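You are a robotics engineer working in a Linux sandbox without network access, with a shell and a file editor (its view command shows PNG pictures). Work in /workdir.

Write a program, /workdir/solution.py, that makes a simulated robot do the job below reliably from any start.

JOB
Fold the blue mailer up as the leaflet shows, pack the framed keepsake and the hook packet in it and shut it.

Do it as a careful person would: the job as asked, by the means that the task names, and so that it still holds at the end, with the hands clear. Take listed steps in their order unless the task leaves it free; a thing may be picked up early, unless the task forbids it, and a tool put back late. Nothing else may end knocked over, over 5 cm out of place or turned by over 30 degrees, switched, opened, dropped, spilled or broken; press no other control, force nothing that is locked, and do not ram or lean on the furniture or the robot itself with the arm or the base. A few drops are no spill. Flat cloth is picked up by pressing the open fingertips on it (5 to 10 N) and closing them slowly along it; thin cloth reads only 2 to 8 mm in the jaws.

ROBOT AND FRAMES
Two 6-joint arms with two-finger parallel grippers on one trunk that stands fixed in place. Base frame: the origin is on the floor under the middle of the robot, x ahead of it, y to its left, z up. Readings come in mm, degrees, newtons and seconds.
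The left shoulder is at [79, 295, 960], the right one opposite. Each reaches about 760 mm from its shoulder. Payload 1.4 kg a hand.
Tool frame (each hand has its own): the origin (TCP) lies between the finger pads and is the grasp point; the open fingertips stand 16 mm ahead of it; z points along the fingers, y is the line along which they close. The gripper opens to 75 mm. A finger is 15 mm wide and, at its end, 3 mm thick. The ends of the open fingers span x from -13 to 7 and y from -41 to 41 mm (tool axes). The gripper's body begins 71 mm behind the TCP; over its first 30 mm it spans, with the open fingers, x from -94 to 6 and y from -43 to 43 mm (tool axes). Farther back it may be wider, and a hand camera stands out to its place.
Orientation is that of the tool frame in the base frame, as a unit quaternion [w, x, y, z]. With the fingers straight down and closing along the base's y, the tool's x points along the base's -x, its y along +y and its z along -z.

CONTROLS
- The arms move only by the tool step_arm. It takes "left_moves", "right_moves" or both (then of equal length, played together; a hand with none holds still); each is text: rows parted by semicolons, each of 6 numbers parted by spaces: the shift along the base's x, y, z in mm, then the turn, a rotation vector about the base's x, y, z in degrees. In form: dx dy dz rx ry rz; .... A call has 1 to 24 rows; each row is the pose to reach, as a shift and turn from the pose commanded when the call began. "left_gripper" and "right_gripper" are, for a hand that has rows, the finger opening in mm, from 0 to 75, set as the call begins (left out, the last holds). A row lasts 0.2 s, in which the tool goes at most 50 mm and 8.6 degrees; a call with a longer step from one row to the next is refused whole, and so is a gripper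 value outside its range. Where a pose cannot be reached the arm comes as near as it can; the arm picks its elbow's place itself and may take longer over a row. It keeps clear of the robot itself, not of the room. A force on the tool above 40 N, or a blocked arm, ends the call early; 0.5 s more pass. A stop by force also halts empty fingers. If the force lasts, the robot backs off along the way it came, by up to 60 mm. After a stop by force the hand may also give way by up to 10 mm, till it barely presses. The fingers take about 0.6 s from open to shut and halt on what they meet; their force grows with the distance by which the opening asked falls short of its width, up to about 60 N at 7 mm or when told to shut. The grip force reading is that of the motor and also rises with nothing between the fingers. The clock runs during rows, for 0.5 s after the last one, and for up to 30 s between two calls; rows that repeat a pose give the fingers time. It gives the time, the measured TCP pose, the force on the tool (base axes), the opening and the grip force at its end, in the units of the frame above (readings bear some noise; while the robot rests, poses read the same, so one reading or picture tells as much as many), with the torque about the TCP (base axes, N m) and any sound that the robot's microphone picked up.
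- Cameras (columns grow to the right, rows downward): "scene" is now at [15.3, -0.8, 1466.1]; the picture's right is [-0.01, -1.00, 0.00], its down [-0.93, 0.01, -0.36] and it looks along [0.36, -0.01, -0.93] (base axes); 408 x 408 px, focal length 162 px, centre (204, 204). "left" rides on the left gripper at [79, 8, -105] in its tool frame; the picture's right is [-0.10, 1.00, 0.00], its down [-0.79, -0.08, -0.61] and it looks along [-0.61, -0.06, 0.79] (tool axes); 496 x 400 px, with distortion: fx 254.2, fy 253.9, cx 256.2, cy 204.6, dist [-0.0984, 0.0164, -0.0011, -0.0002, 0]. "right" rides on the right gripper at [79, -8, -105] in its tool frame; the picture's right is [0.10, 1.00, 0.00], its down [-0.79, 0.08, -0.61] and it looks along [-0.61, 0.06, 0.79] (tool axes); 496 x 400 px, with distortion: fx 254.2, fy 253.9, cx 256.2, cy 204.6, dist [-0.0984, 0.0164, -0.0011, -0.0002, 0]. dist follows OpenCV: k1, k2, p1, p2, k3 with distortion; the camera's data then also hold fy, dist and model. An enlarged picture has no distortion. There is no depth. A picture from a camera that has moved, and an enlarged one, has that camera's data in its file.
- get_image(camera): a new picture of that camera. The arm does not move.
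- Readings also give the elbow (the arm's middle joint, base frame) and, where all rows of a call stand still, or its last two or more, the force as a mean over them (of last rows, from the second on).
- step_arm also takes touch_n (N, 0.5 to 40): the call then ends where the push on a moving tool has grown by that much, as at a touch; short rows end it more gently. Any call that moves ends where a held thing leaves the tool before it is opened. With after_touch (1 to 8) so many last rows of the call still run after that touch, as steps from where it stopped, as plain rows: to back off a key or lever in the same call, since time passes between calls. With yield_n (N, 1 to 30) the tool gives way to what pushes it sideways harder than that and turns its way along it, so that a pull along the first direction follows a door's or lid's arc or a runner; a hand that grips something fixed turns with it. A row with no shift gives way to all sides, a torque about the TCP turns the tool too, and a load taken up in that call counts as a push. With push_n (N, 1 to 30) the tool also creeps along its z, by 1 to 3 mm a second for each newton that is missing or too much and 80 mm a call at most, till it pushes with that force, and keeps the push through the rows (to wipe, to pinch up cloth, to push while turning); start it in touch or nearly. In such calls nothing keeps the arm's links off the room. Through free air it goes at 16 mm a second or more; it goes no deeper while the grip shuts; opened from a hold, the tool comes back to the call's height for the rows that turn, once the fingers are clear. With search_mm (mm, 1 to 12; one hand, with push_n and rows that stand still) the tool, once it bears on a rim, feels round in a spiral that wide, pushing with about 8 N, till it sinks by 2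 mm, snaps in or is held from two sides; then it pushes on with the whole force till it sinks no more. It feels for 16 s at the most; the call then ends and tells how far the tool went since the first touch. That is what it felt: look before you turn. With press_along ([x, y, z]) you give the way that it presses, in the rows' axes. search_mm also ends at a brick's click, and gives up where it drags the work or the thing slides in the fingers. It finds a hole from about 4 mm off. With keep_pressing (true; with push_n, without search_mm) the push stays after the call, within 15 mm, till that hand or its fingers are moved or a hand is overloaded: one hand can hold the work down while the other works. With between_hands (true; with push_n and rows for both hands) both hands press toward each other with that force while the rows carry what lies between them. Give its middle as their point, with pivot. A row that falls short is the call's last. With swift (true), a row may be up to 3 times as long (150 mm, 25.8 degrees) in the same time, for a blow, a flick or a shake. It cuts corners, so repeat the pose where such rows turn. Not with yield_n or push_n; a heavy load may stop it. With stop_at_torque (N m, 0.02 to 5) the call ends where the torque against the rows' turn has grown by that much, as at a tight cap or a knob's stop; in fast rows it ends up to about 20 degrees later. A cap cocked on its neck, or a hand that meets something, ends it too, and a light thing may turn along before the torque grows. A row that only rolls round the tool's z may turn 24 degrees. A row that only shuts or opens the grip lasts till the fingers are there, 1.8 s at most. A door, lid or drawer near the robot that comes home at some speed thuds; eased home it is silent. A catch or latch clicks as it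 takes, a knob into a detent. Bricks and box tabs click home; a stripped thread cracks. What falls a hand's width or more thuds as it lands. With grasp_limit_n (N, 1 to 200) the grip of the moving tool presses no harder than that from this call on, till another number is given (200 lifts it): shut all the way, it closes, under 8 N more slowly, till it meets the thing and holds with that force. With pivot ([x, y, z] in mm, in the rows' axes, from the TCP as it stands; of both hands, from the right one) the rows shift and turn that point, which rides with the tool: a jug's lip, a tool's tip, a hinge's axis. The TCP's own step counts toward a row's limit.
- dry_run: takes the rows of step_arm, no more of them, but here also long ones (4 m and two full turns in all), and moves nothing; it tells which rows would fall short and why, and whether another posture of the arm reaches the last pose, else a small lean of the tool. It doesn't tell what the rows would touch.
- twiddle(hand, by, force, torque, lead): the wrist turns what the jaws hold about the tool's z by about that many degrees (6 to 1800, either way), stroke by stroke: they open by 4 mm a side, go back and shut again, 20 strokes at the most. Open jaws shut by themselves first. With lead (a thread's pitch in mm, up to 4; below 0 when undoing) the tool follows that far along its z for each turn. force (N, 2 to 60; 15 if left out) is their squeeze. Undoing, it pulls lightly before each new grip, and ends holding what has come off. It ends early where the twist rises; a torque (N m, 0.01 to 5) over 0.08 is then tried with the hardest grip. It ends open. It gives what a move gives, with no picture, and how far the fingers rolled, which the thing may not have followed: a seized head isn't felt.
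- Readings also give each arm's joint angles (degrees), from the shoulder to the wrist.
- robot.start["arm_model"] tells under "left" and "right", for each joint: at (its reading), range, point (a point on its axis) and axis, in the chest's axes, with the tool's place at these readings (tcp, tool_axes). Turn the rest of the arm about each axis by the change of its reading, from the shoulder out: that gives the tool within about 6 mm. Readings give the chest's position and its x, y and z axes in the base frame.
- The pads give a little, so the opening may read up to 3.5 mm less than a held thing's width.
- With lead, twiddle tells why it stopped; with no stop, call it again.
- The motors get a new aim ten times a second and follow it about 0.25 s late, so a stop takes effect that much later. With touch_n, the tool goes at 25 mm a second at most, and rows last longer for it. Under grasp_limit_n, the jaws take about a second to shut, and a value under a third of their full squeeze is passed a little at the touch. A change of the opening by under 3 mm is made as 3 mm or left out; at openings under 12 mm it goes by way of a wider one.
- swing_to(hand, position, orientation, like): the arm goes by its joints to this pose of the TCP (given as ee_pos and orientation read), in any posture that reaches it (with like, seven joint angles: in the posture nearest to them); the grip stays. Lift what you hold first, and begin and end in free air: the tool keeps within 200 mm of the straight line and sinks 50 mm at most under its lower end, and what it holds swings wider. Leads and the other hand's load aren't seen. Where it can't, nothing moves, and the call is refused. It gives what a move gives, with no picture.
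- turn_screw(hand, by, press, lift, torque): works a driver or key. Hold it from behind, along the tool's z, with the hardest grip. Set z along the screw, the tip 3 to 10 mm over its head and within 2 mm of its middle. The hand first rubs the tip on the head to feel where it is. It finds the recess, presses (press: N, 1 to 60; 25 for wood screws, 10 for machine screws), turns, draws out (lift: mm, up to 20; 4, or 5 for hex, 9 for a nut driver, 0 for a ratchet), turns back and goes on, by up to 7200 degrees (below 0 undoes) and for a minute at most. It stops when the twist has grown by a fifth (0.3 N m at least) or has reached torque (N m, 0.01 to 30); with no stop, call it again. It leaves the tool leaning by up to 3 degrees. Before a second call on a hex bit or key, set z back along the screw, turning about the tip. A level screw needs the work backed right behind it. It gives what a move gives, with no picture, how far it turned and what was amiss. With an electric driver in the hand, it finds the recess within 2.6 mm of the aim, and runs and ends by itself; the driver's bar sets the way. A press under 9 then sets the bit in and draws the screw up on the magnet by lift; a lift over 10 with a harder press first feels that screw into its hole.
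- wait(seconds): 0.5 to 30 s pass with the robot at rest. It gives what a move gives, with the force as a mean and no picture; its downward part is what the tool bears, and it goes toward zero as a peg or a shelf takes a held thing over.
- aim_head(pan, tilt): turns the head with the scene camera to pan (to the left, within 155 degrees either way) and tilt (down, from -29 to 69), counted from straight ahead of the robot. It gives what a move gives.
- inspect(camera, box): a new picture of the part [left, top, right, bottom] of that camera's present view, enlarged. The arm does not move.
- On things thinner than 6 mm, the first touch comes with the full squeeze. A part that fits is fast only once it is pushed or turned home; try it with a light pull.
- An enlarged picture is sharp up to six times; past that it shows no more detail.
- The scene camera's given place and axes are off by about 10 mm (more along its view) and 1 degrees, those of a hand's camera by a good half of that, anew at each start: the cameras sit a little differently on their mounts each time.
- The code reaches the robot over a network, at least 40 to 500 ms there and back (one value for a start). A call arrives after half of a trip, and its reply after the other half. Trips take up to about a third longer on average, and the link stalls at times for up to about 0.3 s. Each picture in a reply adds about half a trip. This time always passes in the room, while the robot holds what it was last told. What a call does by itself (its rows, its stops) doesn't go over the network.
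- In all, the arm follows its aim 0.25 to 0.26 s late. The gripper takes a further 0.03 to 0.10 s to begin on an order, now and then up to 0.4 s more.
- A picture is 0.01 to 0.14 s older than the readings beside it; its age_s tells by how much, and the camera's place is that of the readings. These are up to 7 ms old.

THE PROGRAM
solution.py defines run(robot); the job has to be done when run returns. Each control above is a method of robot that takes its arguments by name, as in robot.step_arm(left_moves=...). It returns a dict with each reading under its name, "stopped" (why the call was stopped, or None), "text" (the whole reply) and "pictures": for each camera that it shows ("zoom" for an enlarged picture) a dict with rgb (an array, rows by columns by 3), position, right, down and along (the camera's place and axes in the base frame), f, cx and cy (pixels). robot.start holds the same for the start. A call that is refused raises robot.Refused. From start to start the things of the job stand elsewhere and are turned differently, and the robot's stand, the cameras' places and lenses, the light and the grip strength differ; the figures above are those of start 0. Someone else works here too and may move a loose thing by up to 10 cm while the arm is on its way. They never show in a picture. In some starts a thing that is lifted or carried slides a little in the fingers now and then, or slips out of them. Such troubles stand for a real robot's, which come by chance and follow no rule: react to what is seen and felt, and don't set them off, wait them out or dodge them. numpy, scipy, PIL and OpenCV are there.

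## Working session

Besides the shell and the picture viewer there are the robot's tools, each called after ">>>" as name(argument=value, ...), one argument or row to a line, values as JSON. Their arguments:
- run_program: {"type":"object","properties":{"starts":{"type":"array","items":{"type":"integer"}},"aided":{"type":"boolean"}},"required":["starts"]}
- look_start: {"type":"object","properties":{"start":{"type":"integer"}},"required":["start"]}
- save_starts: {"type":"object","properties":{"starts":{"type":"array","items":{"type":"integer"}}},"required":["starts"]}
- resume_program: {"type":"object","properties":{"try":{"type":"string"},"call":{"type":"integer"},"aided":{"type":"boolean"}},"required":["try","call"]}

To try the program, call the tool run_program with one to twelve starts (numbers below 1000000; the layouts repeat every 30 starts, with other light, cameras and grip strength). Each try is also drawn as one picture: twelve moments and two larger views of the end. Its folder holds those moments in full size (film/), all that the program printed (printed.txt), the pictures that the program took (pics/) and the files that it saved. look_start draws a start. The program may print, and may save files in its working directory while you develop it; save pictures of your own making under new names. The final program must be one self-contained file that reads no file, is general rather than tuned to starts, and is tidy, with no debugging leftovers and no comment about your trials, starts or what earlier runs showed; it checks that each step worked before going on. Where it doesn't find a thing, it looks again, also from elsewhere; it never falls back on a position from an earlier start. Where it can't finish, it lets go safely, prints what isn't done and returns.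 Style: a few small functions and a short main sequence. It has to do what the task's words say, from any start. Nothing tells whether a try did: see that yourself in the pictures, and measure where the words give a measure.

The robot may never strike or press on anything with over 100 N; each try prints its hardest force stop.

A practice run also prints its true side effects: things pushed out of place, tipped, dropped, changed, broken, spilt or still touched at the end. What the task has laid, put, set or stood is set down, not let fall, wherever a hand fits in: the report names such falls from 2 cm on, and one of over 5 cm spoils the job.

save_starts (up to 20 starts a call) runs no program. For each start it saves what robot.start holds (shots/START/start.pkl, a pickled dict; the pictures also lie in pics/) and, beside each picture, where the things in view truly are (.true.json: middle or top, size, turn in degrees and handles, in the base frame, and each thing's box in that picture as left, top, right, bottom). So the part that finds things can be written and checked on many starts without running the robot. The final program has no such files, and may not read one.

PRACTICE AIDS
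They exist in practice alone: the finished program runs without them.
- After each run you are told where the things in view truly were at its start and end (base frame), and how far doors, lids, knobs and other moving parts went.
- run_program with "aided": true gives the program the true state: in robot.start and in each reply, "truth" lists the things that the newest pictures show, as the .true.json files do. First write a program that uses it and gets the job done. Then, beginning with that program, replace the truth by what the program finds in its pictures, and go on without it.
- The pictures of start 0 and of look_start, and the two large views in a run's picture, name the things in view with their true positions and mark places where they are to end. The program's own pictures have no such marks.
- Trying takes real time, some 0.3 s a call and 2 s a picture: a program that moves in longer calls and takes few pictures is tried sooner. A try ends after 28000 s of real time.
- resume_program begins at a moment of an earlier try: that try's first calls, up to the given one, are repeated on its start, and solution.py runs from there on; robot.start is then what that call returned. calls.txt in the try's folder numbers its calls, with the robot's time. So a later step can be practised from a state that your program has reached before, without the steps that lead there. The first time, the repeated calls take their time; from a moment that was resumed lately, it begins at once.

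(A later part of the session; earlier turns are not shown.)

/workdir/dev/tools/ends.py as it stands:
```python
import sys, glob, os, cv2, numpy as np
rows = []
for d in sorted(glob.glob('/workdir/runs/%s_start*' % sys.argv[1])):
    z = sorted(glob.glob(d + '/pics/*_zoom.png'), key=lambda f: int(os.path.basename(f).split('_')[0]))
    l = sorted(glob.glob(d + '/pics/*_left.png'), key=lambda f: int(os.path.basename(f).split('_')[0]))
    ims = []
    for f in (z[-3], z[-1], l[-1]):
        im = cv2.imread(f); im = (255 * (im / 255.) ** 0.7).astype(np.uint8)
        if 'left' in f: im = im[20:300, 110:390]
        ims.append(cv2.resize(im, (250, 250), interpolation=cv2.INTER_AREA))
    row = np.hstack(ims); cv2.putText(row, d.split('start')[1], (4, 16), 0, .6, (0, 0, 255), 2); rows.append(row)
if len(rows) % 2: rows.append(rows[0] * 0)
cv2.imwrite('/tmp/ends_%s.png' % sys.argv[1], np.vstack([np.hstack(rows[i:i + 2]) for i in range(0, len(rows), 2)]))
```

```bash
cd /workdir/dev; cat fin.sh; ls; grep STOP ../runs/091_*/out.txt | head -20; ls ../runs | tail -15
```

```text
#!/bin/bash
cd /workdir/dev; cat p[0-9].py > ../solution.py; python3 -m py_compile ../solution.py; wc -l ../solution.py
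bak
base.py
c.sh
cal.pkl
cal.py
cal2.py
cal3.py
dev.py
e1.py
e10.py
e11.py
e12.py
e13.py
e14.py
e15.py
e16.py
e17.py
e18.py
e19.py
e2.py
e20.py
e21.py
e22.py
e23.py
e24.py
e25.py
e3.py
e30.py
e31.py
e4.py
e40.py
e41.py
e42.py
e43.py
e44.py
e45.py
e46.py
e5.py
e6.py
e7.py
e70.py
e71.py
e72.py
e73.py
e74.py
e75.py
e76.py
e8.py
e9.py
fin.sh
fr.py
geo.py
kin.py
last.sh
lg.sh
lib.py
mk.sh
model.py
mont.py
p0.py
p1.py
p2.py
p3.py
p4.py
p5.py
p6.py
p7.py
p8.py
p9.py
plan.py
search.py
sub.py
sum.sh
tools
../runs/091_start325/out.txt:   STOP 392 stopped in row 4 (right hand): the held thing left the tool; the commanded pose is now the measured one
../runs/091_start327/out.txt:   STOP 280 stopped in row 6 (right hand): the held thing left the tool; the commanded pose is now the measured one
../runs/091_start327/out.txt:   STOP 570 stopped in row 3 (left hand): the held thing left the tool; the commanded pose is now the measured one
../runs/091_start327/out.txt:   STOP 575 stopped in row 2 (left hand): the held thing left the tool; the commanded pose is now the measured one
../runs/091_start328/out.txt:   STOP 663 stopped in row 3 (left hand): the held thing left the tool; the commanded pose is now the measured one
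../runs/091_start328/out.txt:   STOP 668 stopped in row 3 (left hand): the held thing left the tool; the commanded pose is now the measured one
../runs/091_start328/out.txt:   STOP 673 stopped in row 2 (left hand): the held thing left the tool; the commanded pose is now the measured one
../runs/091_start329/out.txt:   STOP 222 stopped in row 8 (right hand): the force on the tool passed its limit at 40 N (the readings are from after the stop); the commanded pose is now the measured one
../runs/091_start329/out.txt:   STOP 227 stopped in row 11 (left hand): the force on the tool passed its limit at 40 N (the readings are from after the stop); the commanded pose is now the measured one
../runs/091_start329/out.txt:   STOP 335 stopped in row 3 (right hand): the held thing left the tool; the commanded pose is now the measured one
../runs/091_start329/out.txt:   STOP 610 stopped in row 2 (left hand): the held thing left the tool; the commanded pose is now the measured one
../runs/091_start329/out.txt:   STOP 615 stopped in row 4 (left hand): the held thing left the tool; the commanded pose is now the measured one
../runs/091_start330/out.txt:   STOP 606 stopped in row 2 (left hand): the held thing left the tool; the commanded pose is now the measured one
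../runs/091_start330/out.txt:   STOP 611 stopped in row 3 (left hand): the held thing left the tool; the commanded pose is now the measured one
../runs/091_start332/out.txt:   STOP 354 stopped in row 4 (left hand): the held thing left the tool; the commanded pose is now the measured one
../runs/091_start332/out.txt:   STOP 421 stopped in row 6 (right hand): the held thing left the tool; the commanded pose is now the measured one
../runs/091_start332/out.txt:   STOP 623 stopped in row 2 (left hand): the held thing left the tool; the commanded pose is now the measured one
../runs/091_start332/out.txt:   STOP 629 stopped in row 7 (left hand): the held thing left the tool; the commanded pose is now the measured one
../runs/091_start338/out.txt:   STOP 278 stopped in row 3 (right hand): the held thing left the tool; the commanded pose is now the measured one
../runs/091_start338/out.txt:   STOP 511 stopped in row 3 (left hand): the held thing left the tool; the commanded pose is now the measured one
088_start325
089_start313
090_start313
091_start325
091_start326
091_start327
091_start328
091_start329
091_start330
091_start332
091_start338
091_start342
091_start343
091_start350
091_start355
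```

```bash
cd /workdir/dev; python3 tools/ends.py 091; ls -la /tmp/ends_091.png; wc -l p?.py
```

```text
-rw-r--r-- 1 agent agent 2906572 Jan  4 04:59 /tmp/ends_091.png
  102 p0.py
  273 p1.py
   69 p2.py
  229 p3.py
  200 p4.py
  107 p5.py
  135 p6.py
  144 p7.py
  342 p8.py
  136 p9.py
 1737 total
```

View /tmp/ends_091.png

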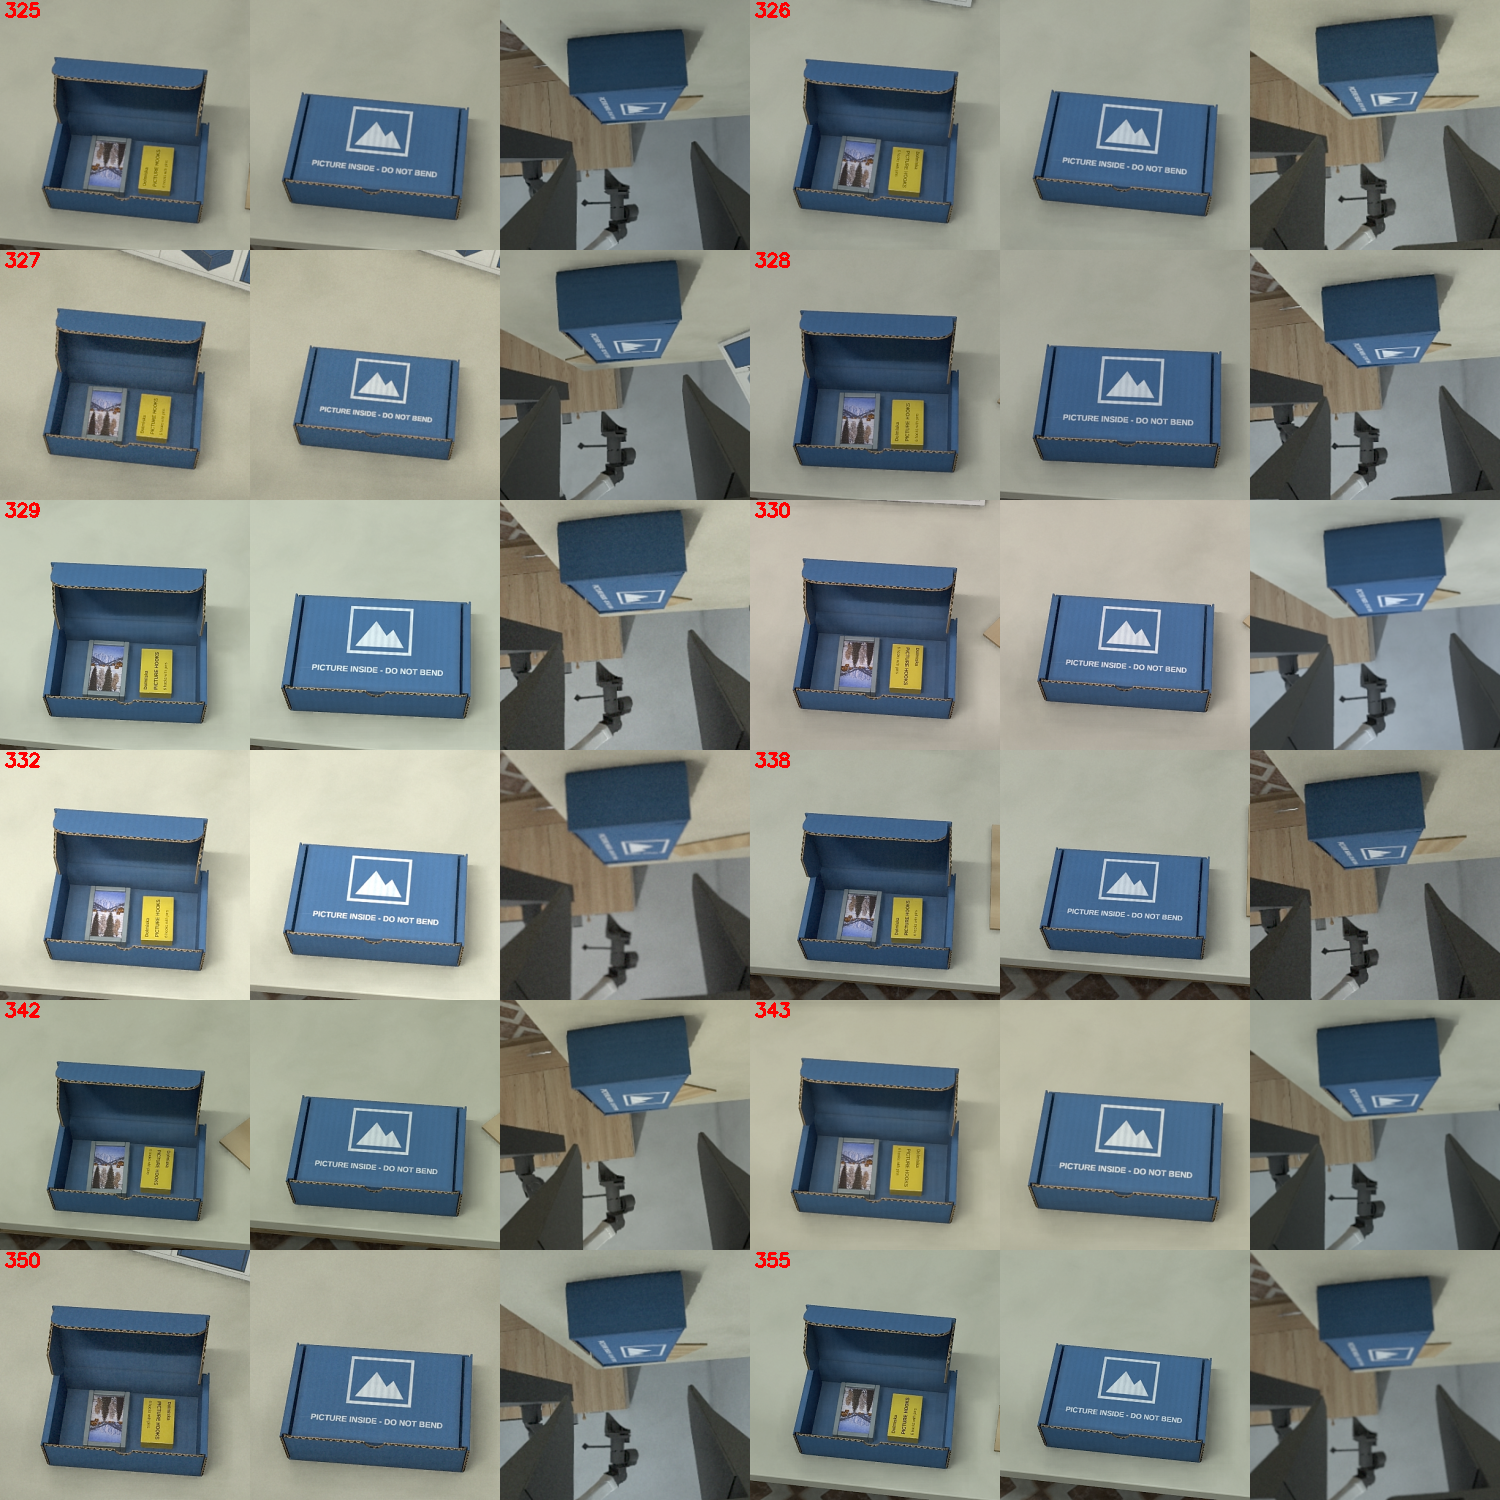

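```bash
cd /workdir/dev; cat p0.py p1.py p2.py
```

```text
"""Fold the blue roll-end mailer, pack the keepsake and the hook packet, and shut the lid.

Lengths are in mm, angles in degrees, forces in N.  The mailer's own frame has its origin on the table under the middle
of the floor panel, u (x) toward the lid and v (y) to the left.
"""
import re

import cv2
import numpy as np
from scipy import ndimage, stats
from scipy.optimize import least_squares, minimize
from scipy.spatial.transform import Rotation

TABLE = 740.0
SIDES = {'left': 1, 'right': -1}
DOWN = np.diag([-1.0, 1.0, -1.0])
TIP = np.array([-1.0, 0.0, 16.0])


class GiveUp(Exception):
    """The job cannot be finished."""


class Mishap(Exception):
    """A step went wrong and has to be begun again."""


# ---------------------------------------------------------------- geometry

def rot(x=0.0, y=0.0, z=0.0):
    return cv2.Rodrigues(np.radians(np.array([x, y, z], float)))[0]


def turn_of(R):
    return Rotation.from_matrix(R).as_rotvec(degrees=True)


def pose(R=np.eye(3), p=(0, 0, 0)):
    T = np.eye(4)
    T[:3, :3], T[:3, 3] = R, p
    return T


def apply(T, points):
    return np.asarray(points, float) @ T[:3, :3].T + T[:3, 3]


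def inv(T):
    return pose(T[:3, :3].T, -T[:3, :3].T @ T[:3, 3])


def about(point, axis, angle):
    R = rot(*np.multiply(axis, angle))
    return pose(R, point - R @ point)


def flat_pose(x, y, yaw):
    return pose(rot(z=yaw), (x, y, TABLE))


def place_of(T):
    """x, y and yaw of a pose."""
    return np.r_[T[:2, 3], np.degrees(np.arctan2(T[1, 0], T[0, 0]))]


def nudge(x):
    """A small pose change from three shifts and three turns."""
    return pose(rot(*x[3:6]), x[:3])


def square(R):
    U, _, V = np.linalg.svd(R)
    return U @ V


def unit(v):
    return np.asarray(v, float) / np.linalg.norm(v)


def sind(a):
    return np.sin(np.radians(a))


def cosd(a):
    return np.cos(np.radians(a))


def between(A, B, t):
    """The tool pose a share t of the way from A to B, with the fingertips on a straight line."""
    R = rot(*turn_of(B[:3, :3] @ A[:3, :3].T) * t) @ A[:3, :3]
    return pose(R, (1 - t) * apply(A, TIP) + t * apply(B, TIP) - R @ TIP)


def gap(A, B):
    """Distance of the fingertips and angle between two tool poses."""
    return np.linalg.norm(apply(A, TIP) - apply(B, TIP)), np.linalg.norm(turn_of(A[:3, :3] @ B[:3, :3].T))


def read_pose(reading, side):
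    w, x, y, z = reading[side + '_orientation']
    return pose(Rotation.from_quat([x, y, z, w]).as_matrix(), reading[side + '_ee_pos'])


# ---------------------------------------------------------------- arms

JOINTS = [0, 1, 3, 4, 5, 6]
LINK_KG = np.array([0, 1.47, 0.98, 0.47, 0.4, 0.7])
SAG = np.array([0, 0.075, 0.05, 0.2, 0.15, 0])            # degrees per N m of weight
PLAY = np.array([0, 0, 0, 0.12, 0.08, 0.2])               # degrees, taken up by the weight
STIFFNESS = np.array([1.4, 1.4, 1.4, 0.19, 0.19, 0.19])   # N m per degree
FRICTION = np.array([0.22, 0.2, 0.78, 0.7, 0.72, 0.65])   # degrees by which a moving joint trails
DRAG = np.array([0, 0.11, 0, 0, 0, 0])                    # and more of them per N m of weight
DROOP = np.array([0, -0.2, -0.1, 0, 0, 0])
SLOWNESS = np.array([0, 0, 0, 0.6, 0.6, 0.6])             # rows by which a joint lags behind the others
EASING = (1.25, 0.7, 0.35, 0.12, 0)                       # rows' worth of way that is left as a move slows down


class Arm:
    """Kinematics of one arm: as the motors report it, and as calibrated."""

    def __init__(self, start, side):
        model = start['arm_model'][side]
        chest = pose(square(np.array(start['chest axes']).T), start['chest position'])
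        self.side = side
        self.zero = np.array(model['at'])[JOINTS]
        self.low, self.high = np.array(model['range'])[JOINTS].T
        self.points = apply(chest, np.array(model['point'])[JOINTS])
        self.axes = np.array([chest[:3, :3] @ unit(model['axis'][j]) for j in JOINTS])
        self.tool = chest @ pose(square(np.array(model['tool_axes']).T), model['tcp'])
        self.offset, self.zeroing, self.stand, self.mount = np.zeros(6), np.zeros(3), np.eye(4), np.eye(4)
        self.heading, self.surplus = np.zeros(6), np.zeros(6)
        self.q, self.command, self.goal, self.push = self.zero, self.tool, self.tool, np.zeros(6)
        self.opening, self.command_known = start[side + '_opening'], True

    def chain(self, q):
        """Nominal tool pose, and a point on and the direction of each joint axis."""
        T, points, axes = np.eye(4), [], []
        for point, axis, angle in zip(self.points, self.axes, q - self.zero):
            points.append(apply(T, point))
            axes.append(T[:3, :3] @ axis)
            T = T @ about(point, axis, angle)
        return T @ self.tool, np.array(points), np.array(axes)

    def weight(self, q):
        """The torque of the arm's own weight on each joint."""
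        T, p, axes = self.chain(q)
        centres = np.array([p[0], (p[1] + p[2]) / 2, (p[2] + p[3]) / 2, p[4], p[5], apply(T, (-40, 0, -85))])
        lever = np.array([LINK_KG[j:] @ (centres[j:] - p[j]) for j in range(6)])
        return (axes * np.cross(lever, (0, 0, -9.81e-3))).sum(1)

    def sag(self, q):
        torque = self.weight(q)
        return SAG * torque + PLAY * np.tanh(torque / [0.03, 0.03, 0.03, 0.03, 0.03, 0.002])

    def shifting(self, q):
        """Degrees of each joint per mm by which the tool is shifted without turning."""
        J = self.jacobian(q)[1] * np.repeat([1, 17.5], 3)[:, None]
        return (J.T @ np.linalg.inv(J @ J.T + 0.5 * np.eye(6)))[:, :3]

    def unread(self, q):
        """Degrees by which the joints truly differ from their readings."""
        return self.offset + self.sag(q) + self.shifting(q) @ self.zeroing

    def true(self, q=None):
        q = self.q if q is None else q
        return self.stand @ self.chain(q + self.unread(q))[0]

    def jacobian(self, q):
        """Nominal tool pose; fingertip shift (mm) and tool turn (degrees) per degree of each joint."""
        T, points, axes = self.chain(q)
        return T, np.vstack([np.radians(np.cross(axes, apply(T, TIP) - points)).T, axes.T])

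    def nominal_joints(self, T, q, shift=0.0, margin=0.0):
        """Joint angles for a pose.  Out of reach, the fingertips keep their place and the orientation gives way."""
        low, high = self.low + margin, self.high - margin
        low[2] += 8 * margin   # a straight elbow may flip over
        weight = np.array([1, 1, 1, 0.15, 0.15, 0.15])
        q = np.clip(q, low, high)
        for _ in range(60):
            A, J = self.jacobian(q + shift)
            error = weight * np.r_[apply(T, TIP) - apply(A, TIP), turn_of(T[:3, :3] @ A[:3, :3].T)]
            J = weight[:, None] * J
            for _ in range(3):
                step = np.linalg.solve(J.T @ J + (2e-4 + 3e-3 * np.linalg.norm(error)) * np.eye(6), J.T @ error)
                stuck = ((q <= low) & (step < 0)) | ((q >= high) & (step > 0))
                if not stuck.any():
                    break
                J[:, stuck] = 0
            size = np.abs(step).max()
            q = np.clip(q + step * min(1, 15 / (size + 1e-9)), low, high)
            if size < 0.01:
                break
        return q

    def joints_for(self, T, q=None):
        """Motor angles that put the true tool at T."""
        q = self.q if q is None else q
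        for _ in range(4):
            last, q = q, self.nominal_joints(inv(self.stand) @ T, q, self.unread(q), margin=3.0)
            if np.abs(q - last).max() < 0.3:
                break
        return q

    def update(self, reading):
        self.q = self.nominal_joints(read_pose(reading, self.side), np.array(reading[self.side + '_joint angles'])[JOINTS])
        self.opening = reading[self.side + '_opening']

    def lead(self, q):
        """Degrees by which each joint's command has to run ahead against its friction."""
        return self.heading * (FRICTION + DRAG * np.abs(self.weight(q))) + DROOP + self.surplus

    def make_up(self):
        """Add to the lead, for a short way, what the free arm has fallen short of its goal."""
        miss = self.joints_for(self.goal) - self.q
        self.surplus = np.clip(self.surplus + 0.8 * miss * (miss * self.heading > 0), -1.2, 1.2)

    def lack(self):
        """The further force at the fingertips that would bring them to their goal."""
        J = self.jacobian(self.q)[1][:3]
        softness = np.degrees(J / STIFFNESS @ J.T) / 1000
        return np.linalg.solve(softness + 0.3 * np.eye(3), apply(self.goal, TIP) - apply(self.true(), TIP))

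    def commands(self, path, push):
        """Poses to command so that the soft, sticky joints follow the path, with a force and moment at the fingertips."""
        joints, out = [self.q], []
        for T in path:
            joints.append(self.joints_for(T, joints[-1]))
        last = self.q
        for q, ahead, force in zip(joints[1:], joints[2:] + joints[-1:], push):
            give = self.jacobian(q)[1].T @ np.r_[np.degrees(force[:3]), force[3:]] / 1000 * (1 / STIFFNESS + SAG)
            moving = np.abs(q - last) > 0.08
            self.surplus *= np.where(moving, (np.sign(q - last) == self.heading) * np.exp(-np.abs(q - last) / 6), 1)
            self.heading, last = np.where(moving, np.sign(q - last), self.heading), np.where(moving, q, last)
            q = q + give + self.lead(q) + SLOWNESS * (ahead - q)
            out.append(self.chain(np.clip(q, self.low + 0.3, self.high - 0.3))[0])
        return out

    def rows(self, poses):
        """The text that commands these poses."""
        moves = [np.r_[T[:3, 3] - self.command[:3, 3], turn_of(T[:3, :3] @ self.command[:3, :3].T)] for T in poses]
        return '; '.join(' '.join('%.3f' % x for x in move) for move in moves)


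class Rig:
    """The robot: both arms, the cameras and what is known of the mailer."""

    def __init__(self, robot):
        self.robot = robot
        self.reading = robot.start
        self.arms = {side: Arm(robot.start, side) for side in SIDES}
        for arm in self.arms.values():
            arm.update(robot.start)
            arm.command = arm.goal = read_pose(robot.start, arm.side)
        self.whole, self.head_fix = None, np.eye(4)   # the scene camera's full view and the correction of its pose
        self.edge, self.room = None, None             # the table's front edge and the map of free room on it
        self.box, self.angles = None, dict.fromkeys(PANELS, 0.0)
        self.clicks = 0
        self.taken_at = None                          # where the right hand picked up what it holds

    def call(self, name, **arguments):
        reply = getattr(self.robot, name)(**arguments)
        if 'left_ee_pos' in reply:
            self.reading = reply
            self.clicks += reply['text'].count('click')
            for arm in self.arms.values():
                arm.update(reply)
        return reply

    def send(self, commands, carrying=False, **options):
        """Play commanded poses, split into rows of a length that is allowed."""
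        rows = {side: [] for side in commands}
        last = {side: self.arms[side].command for side in commands}
        for step in zip(*commands.values()):
            step = dict(zip(commands, step))
            sizes = [max(np.linalg.norm(T[:3, 3] - last[s][:3, 3]) / 44, gap(T, last[s])[1] / 8) for s, T in step.items()]
            count = int(max(sizes)) + 1
            for side, T in step.items():
                rows[side] += [between(last[side], T, (i + 1) / count) for i in range(count)]
            last = step
        done, count = 0, len(rows[side])
        while done < count:
            for side, poses in rows.items():
                arm, poses = self.arms[side], poses[done:done + 24]
                options[side + '_moves'] = arm.rows(poses)
                arm.command = poses[-1]
            reply = self.call('step_arm', **options)
            if reply['stopped'] or 'out of reach' in reply['text']:
                row = re.search(r'row (\d+).*left the tool', reply['stopped'] or '')
                go_on = bool(row) and not carrying
                self.recover(SIDES if reply['stopped'] else rows, rows, go_on)
                if not go_on:
                    return False
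                rest = {side: poses[min(done + int(row[1]), count - 1):] for side, poses in rows.items()}
                return self.send(rest, **{key: value for key, value in options.items() if not key.endswith('_moves')})
            done += 24
        return True

    def recover(self, sides, moving, go_on):
        """After a stop, make the places where the hands rest their commanded poses, and renew any pressure."""
        pressing = {side: self.arms[side].command for side in sides if side not in moving and self.arms[side].push.any()}
        for side in sides:
            arm = self.arms[side]
            arm.command = read_pose(self.reading, side)
            if side in moving and not go_on:
                arm.goal, arm.push = arm.true(), np.zeros(6)
            try:
                self.call('swing_to', hand=side, position=self.reading[side + '_ee_pos'],
                          orientation=self.reading[side + '_orientation'], like=self.reading[side + '_joint angles'])
                arm.command_known = True
            except self.robot.Refused:
                arm.command_known = False
        if pressing:
            self.send({side: [between(self.arms[side].command, T, t) for t in np.linspace(0.1, 1, 10)]
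                       for side, T in pressing.items()}, carrying=True)

    def move(self, left=None, right=None, pace=20, grip=None, push=None, hold=0, rows=1, ease=True, **options):
        """Take one or both tools through true poses, by at most `pace` mm a row.

        grip and push map a side to its finger opening and to the force that it is to exert.
        """
        ways = {side: way if isinstance(way, list) else [way]
                for side, way in (('left', left), ('right', right)) if way is not None}
        for side, opening in (grip or {}).items():
            options[side + '_gripper'] = opening
            ways.setdefault(side, [self.arms[side].goal])
        legs = max(len(way) for way in ways.values())
        ways = {side: [self.arms[side].goal] + way + way[-1:] * (legs - len(way)) for side, way in ways.items()}
        counts = [int(max(max(d / pace, a / pace * 5) for d, a in (gap(w[i], w[i + 1]) for w in ways.values()))) + 1
                  for i in range(legs)]
        counts[-1] += max(0, rows - sum(counts))
        shares = [np.arange(1, n + 1) / n for n in counts]
        if ease:
            shares[-1] = np.r_[shares[-1][:-2], [1 - rest / counts[-1] for rest in EASING if rest < counts[-1]]]
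        commands = {}
        for side, way in ways.items():
            arm = self.arms[side]
            path = [between(way[i], way[i + 1], t) for i in range(legs) for t in shares[i]]
            force = np.r_[(push or {}).get(side, ()), np.zeros(6)][:6]
            commands[side] = arm.commands(path, np.linspace(np.r_[arm.push, 0, 0, 0][:6], force, len(path) + 1)[1:])
            commands[side] += commands[side][-1:] * hold
            arm.goal, arm.push = way[-1], force
        return self.send(commands, **options)

    def force_through(self, side, stages, most=6, **options):
        """Follow stages of (pose, opening, expected force), correcting the force by what the fingertips are off."""
        arm, extra = self.arms[side], np.zeros(3)
        for T, opening, force in stages:
            self.move(grip={side: opening}, push={side: force + extra}, **{side: T}, **options)
            if gap(arm.true(), T)[0] > 24:
                raise Mishap(f'the {side} hand was held up')
            extra = np.clip(extra + 0.7 * arm.lack() * (1, 0.3, 1), -most, most)

    def settle(self, *sides, within=1.0):
        """Bring free hands right onto their goals."""
        self.call('wait', seconds=0.5)
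        for _ in range(3):
            off = {side: arm.goal for side in sides for arm in [self.arms[side]] if gap(arm.true(), arm.goal)[0] > within}
            if not off:
                return
            for side in off:
                self.arms[side].make_up()
            self.move(hold=2, **off)

    def swing(self, **targets):
        """Go to joint angles in free air."""
        count = int(max(np.abs(q - self.arms[side].q).max() for side, q in targets.items()) / 7) + 1
        commands = {}
        for side, q in targets.items():
            arm = self.arms[side]
            arm.heading, arm.surplus = np.sign(q - arm.q), np.zeros(6)
            commands[side] = [arm.chain(arm.q + (q - arm.q) * (i + 1) / count + arm.lead(q))[0] for i in range(count)]
            arm.goal = arm.true(q)
        self.send(commands)
        self.recover([side for side in targets if not self.arms[side].command_known], targets, False)


# ---------------------------------------------------------------- the mailer

CARD = 2.8


def mirrored(half):
    """Close an outline given for the left half of the blank."""
    return half + [(u, -v) for u, v in reversed(half)]


def blank_panels():
    """name -> (parent panel, point on the crease, crease axis, outline in the flat blank)."""
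    notch = [(-121.5 + 10.5 * cosd(a), 10.5 * sind(a)) for a in (15, 45, 90)]
    corner = [(276.5 + 20 * sind(a), 67 + 20 * cosd(a)) for a in (0, 30, 60, 90)]
    panels = {'floor': (None, (0, 0), (0, 0), mirrored([(-61.5, 103.2), (61.5, 103.2)])),
              'front': ('floor', (-61.5, 0), (0, 1), mirrored(notch + [(-121.5, 100), (-61.5, 100)])),
              'back': ('floor', (61.5, 0), (0, -1), mirrored([(61.5, 100), (122.5, 100)])),
              'lid': ('back', (122.5, 0), (0, -1), mirrored([(122.5, 92), (242.5, 92)])),
              'tuck': ('lid', (242.5, 0), (0, -1), mirrored([(242.5, 87)] + corner))}
    ear = [(64, 100), (64, 152), (68.5, 157), (103.5, 157), (118, 131), (119.5, 100)]
    wing = [(124.5, 92), (126, 101), (134, 114), (147, 126), (175, 143.5), (217, 143.5), (235.5, 92)]
    paired = {'front ear': ('front', 100, [(-u, v) for u, v in ear]),
              'back ear': ('back', 100, ear),
              'outer': ('floor', 103.2, [(-62, 103.2), (-62, 164.3), (62, 164.3), (62, 103.2)]),
              'rim': ('outer', 164.3, [(-58, 164.3), (-58, 171), (58, 171), (58, 164.3)]),
              'inner': ('rim', 171, [(-58, 171), (-55, 229.8), (55, 229.8), (58, 171)]),
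              'wing': ('lid', 92, wing)}
    for side, s in SIDES.items():
        for name, (parent, at, outline) in paired.items():
            parent = f'{side} {parent}' if parent in paired else parent
            panels[f'{side} {name}'] = (parent, (0, s * at), (s, 0), [(u, s * v) for u, v in outline])
    return panels


PANELS = blank_panels()
SLOTS = [[(t * u, s * v) for u, v in ((19, 94.5), (45, 94.5), (45, 99), (19, 99))] for s in (1, -1) for t in (1, -1)]


def panel_frames(box, angles):
    """name -> transform from flat-blank coordinates (z = 0 in the middle of the card) to the base frame."""
    frames = {}
    for name, (parent, at, axis, _) in PANELS.items():
        if parent is None:
            frames[name] = box @ pose(p=(0, 0, CARD / 2))
        else:
            frames[name] = frames[parent] @ about(np.array([*at, 0.0]), (*axis, 0), angles.get(name, 0))
    return frames


def mailer_corners(box, angles):
    return np.vstack([apply(frame, [(u, v, 0) for u, v in PANELS[name][3]]) for name, frame in panel_frames(box, angles).items()])


def blank_mask(per_mm, reach=340, yaw=0):
    """The flat blank drawn from above, rows along x and columns along y, the floor panel in the middle."""
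    mask = np.zeros((int(2 * reach * per_mm),) * 2, np.uint8)
    for outline, value in [(panel[3], 1) for panel in PANELS.values()] + [(slot, 0) for slot in SLOTS]:
        points = (np.array(outline) @ rot(z=yaw)[:2, :2].T + reach) * per_mm
        cv2.fillPoly(mask, [np.round(points[:, ::-1] * 16).astype(np.int32)], value, shift=4)
    return mask


def outline_field():
    """A function that gives the signed distance of points from the flat blank's outline."""
    mask = blank_mask(4)
    field = ((ndimage.distance_transform_edt(1 - mask) - ndimage.distance_transform_edt(mask)) / 4 + 0.12).astype(np.float32)
    return lambda p: ndimage.map_coordinates(field, (p[:, :2].T + 340) * 4, order=1, mode='nearest', output=float)
```

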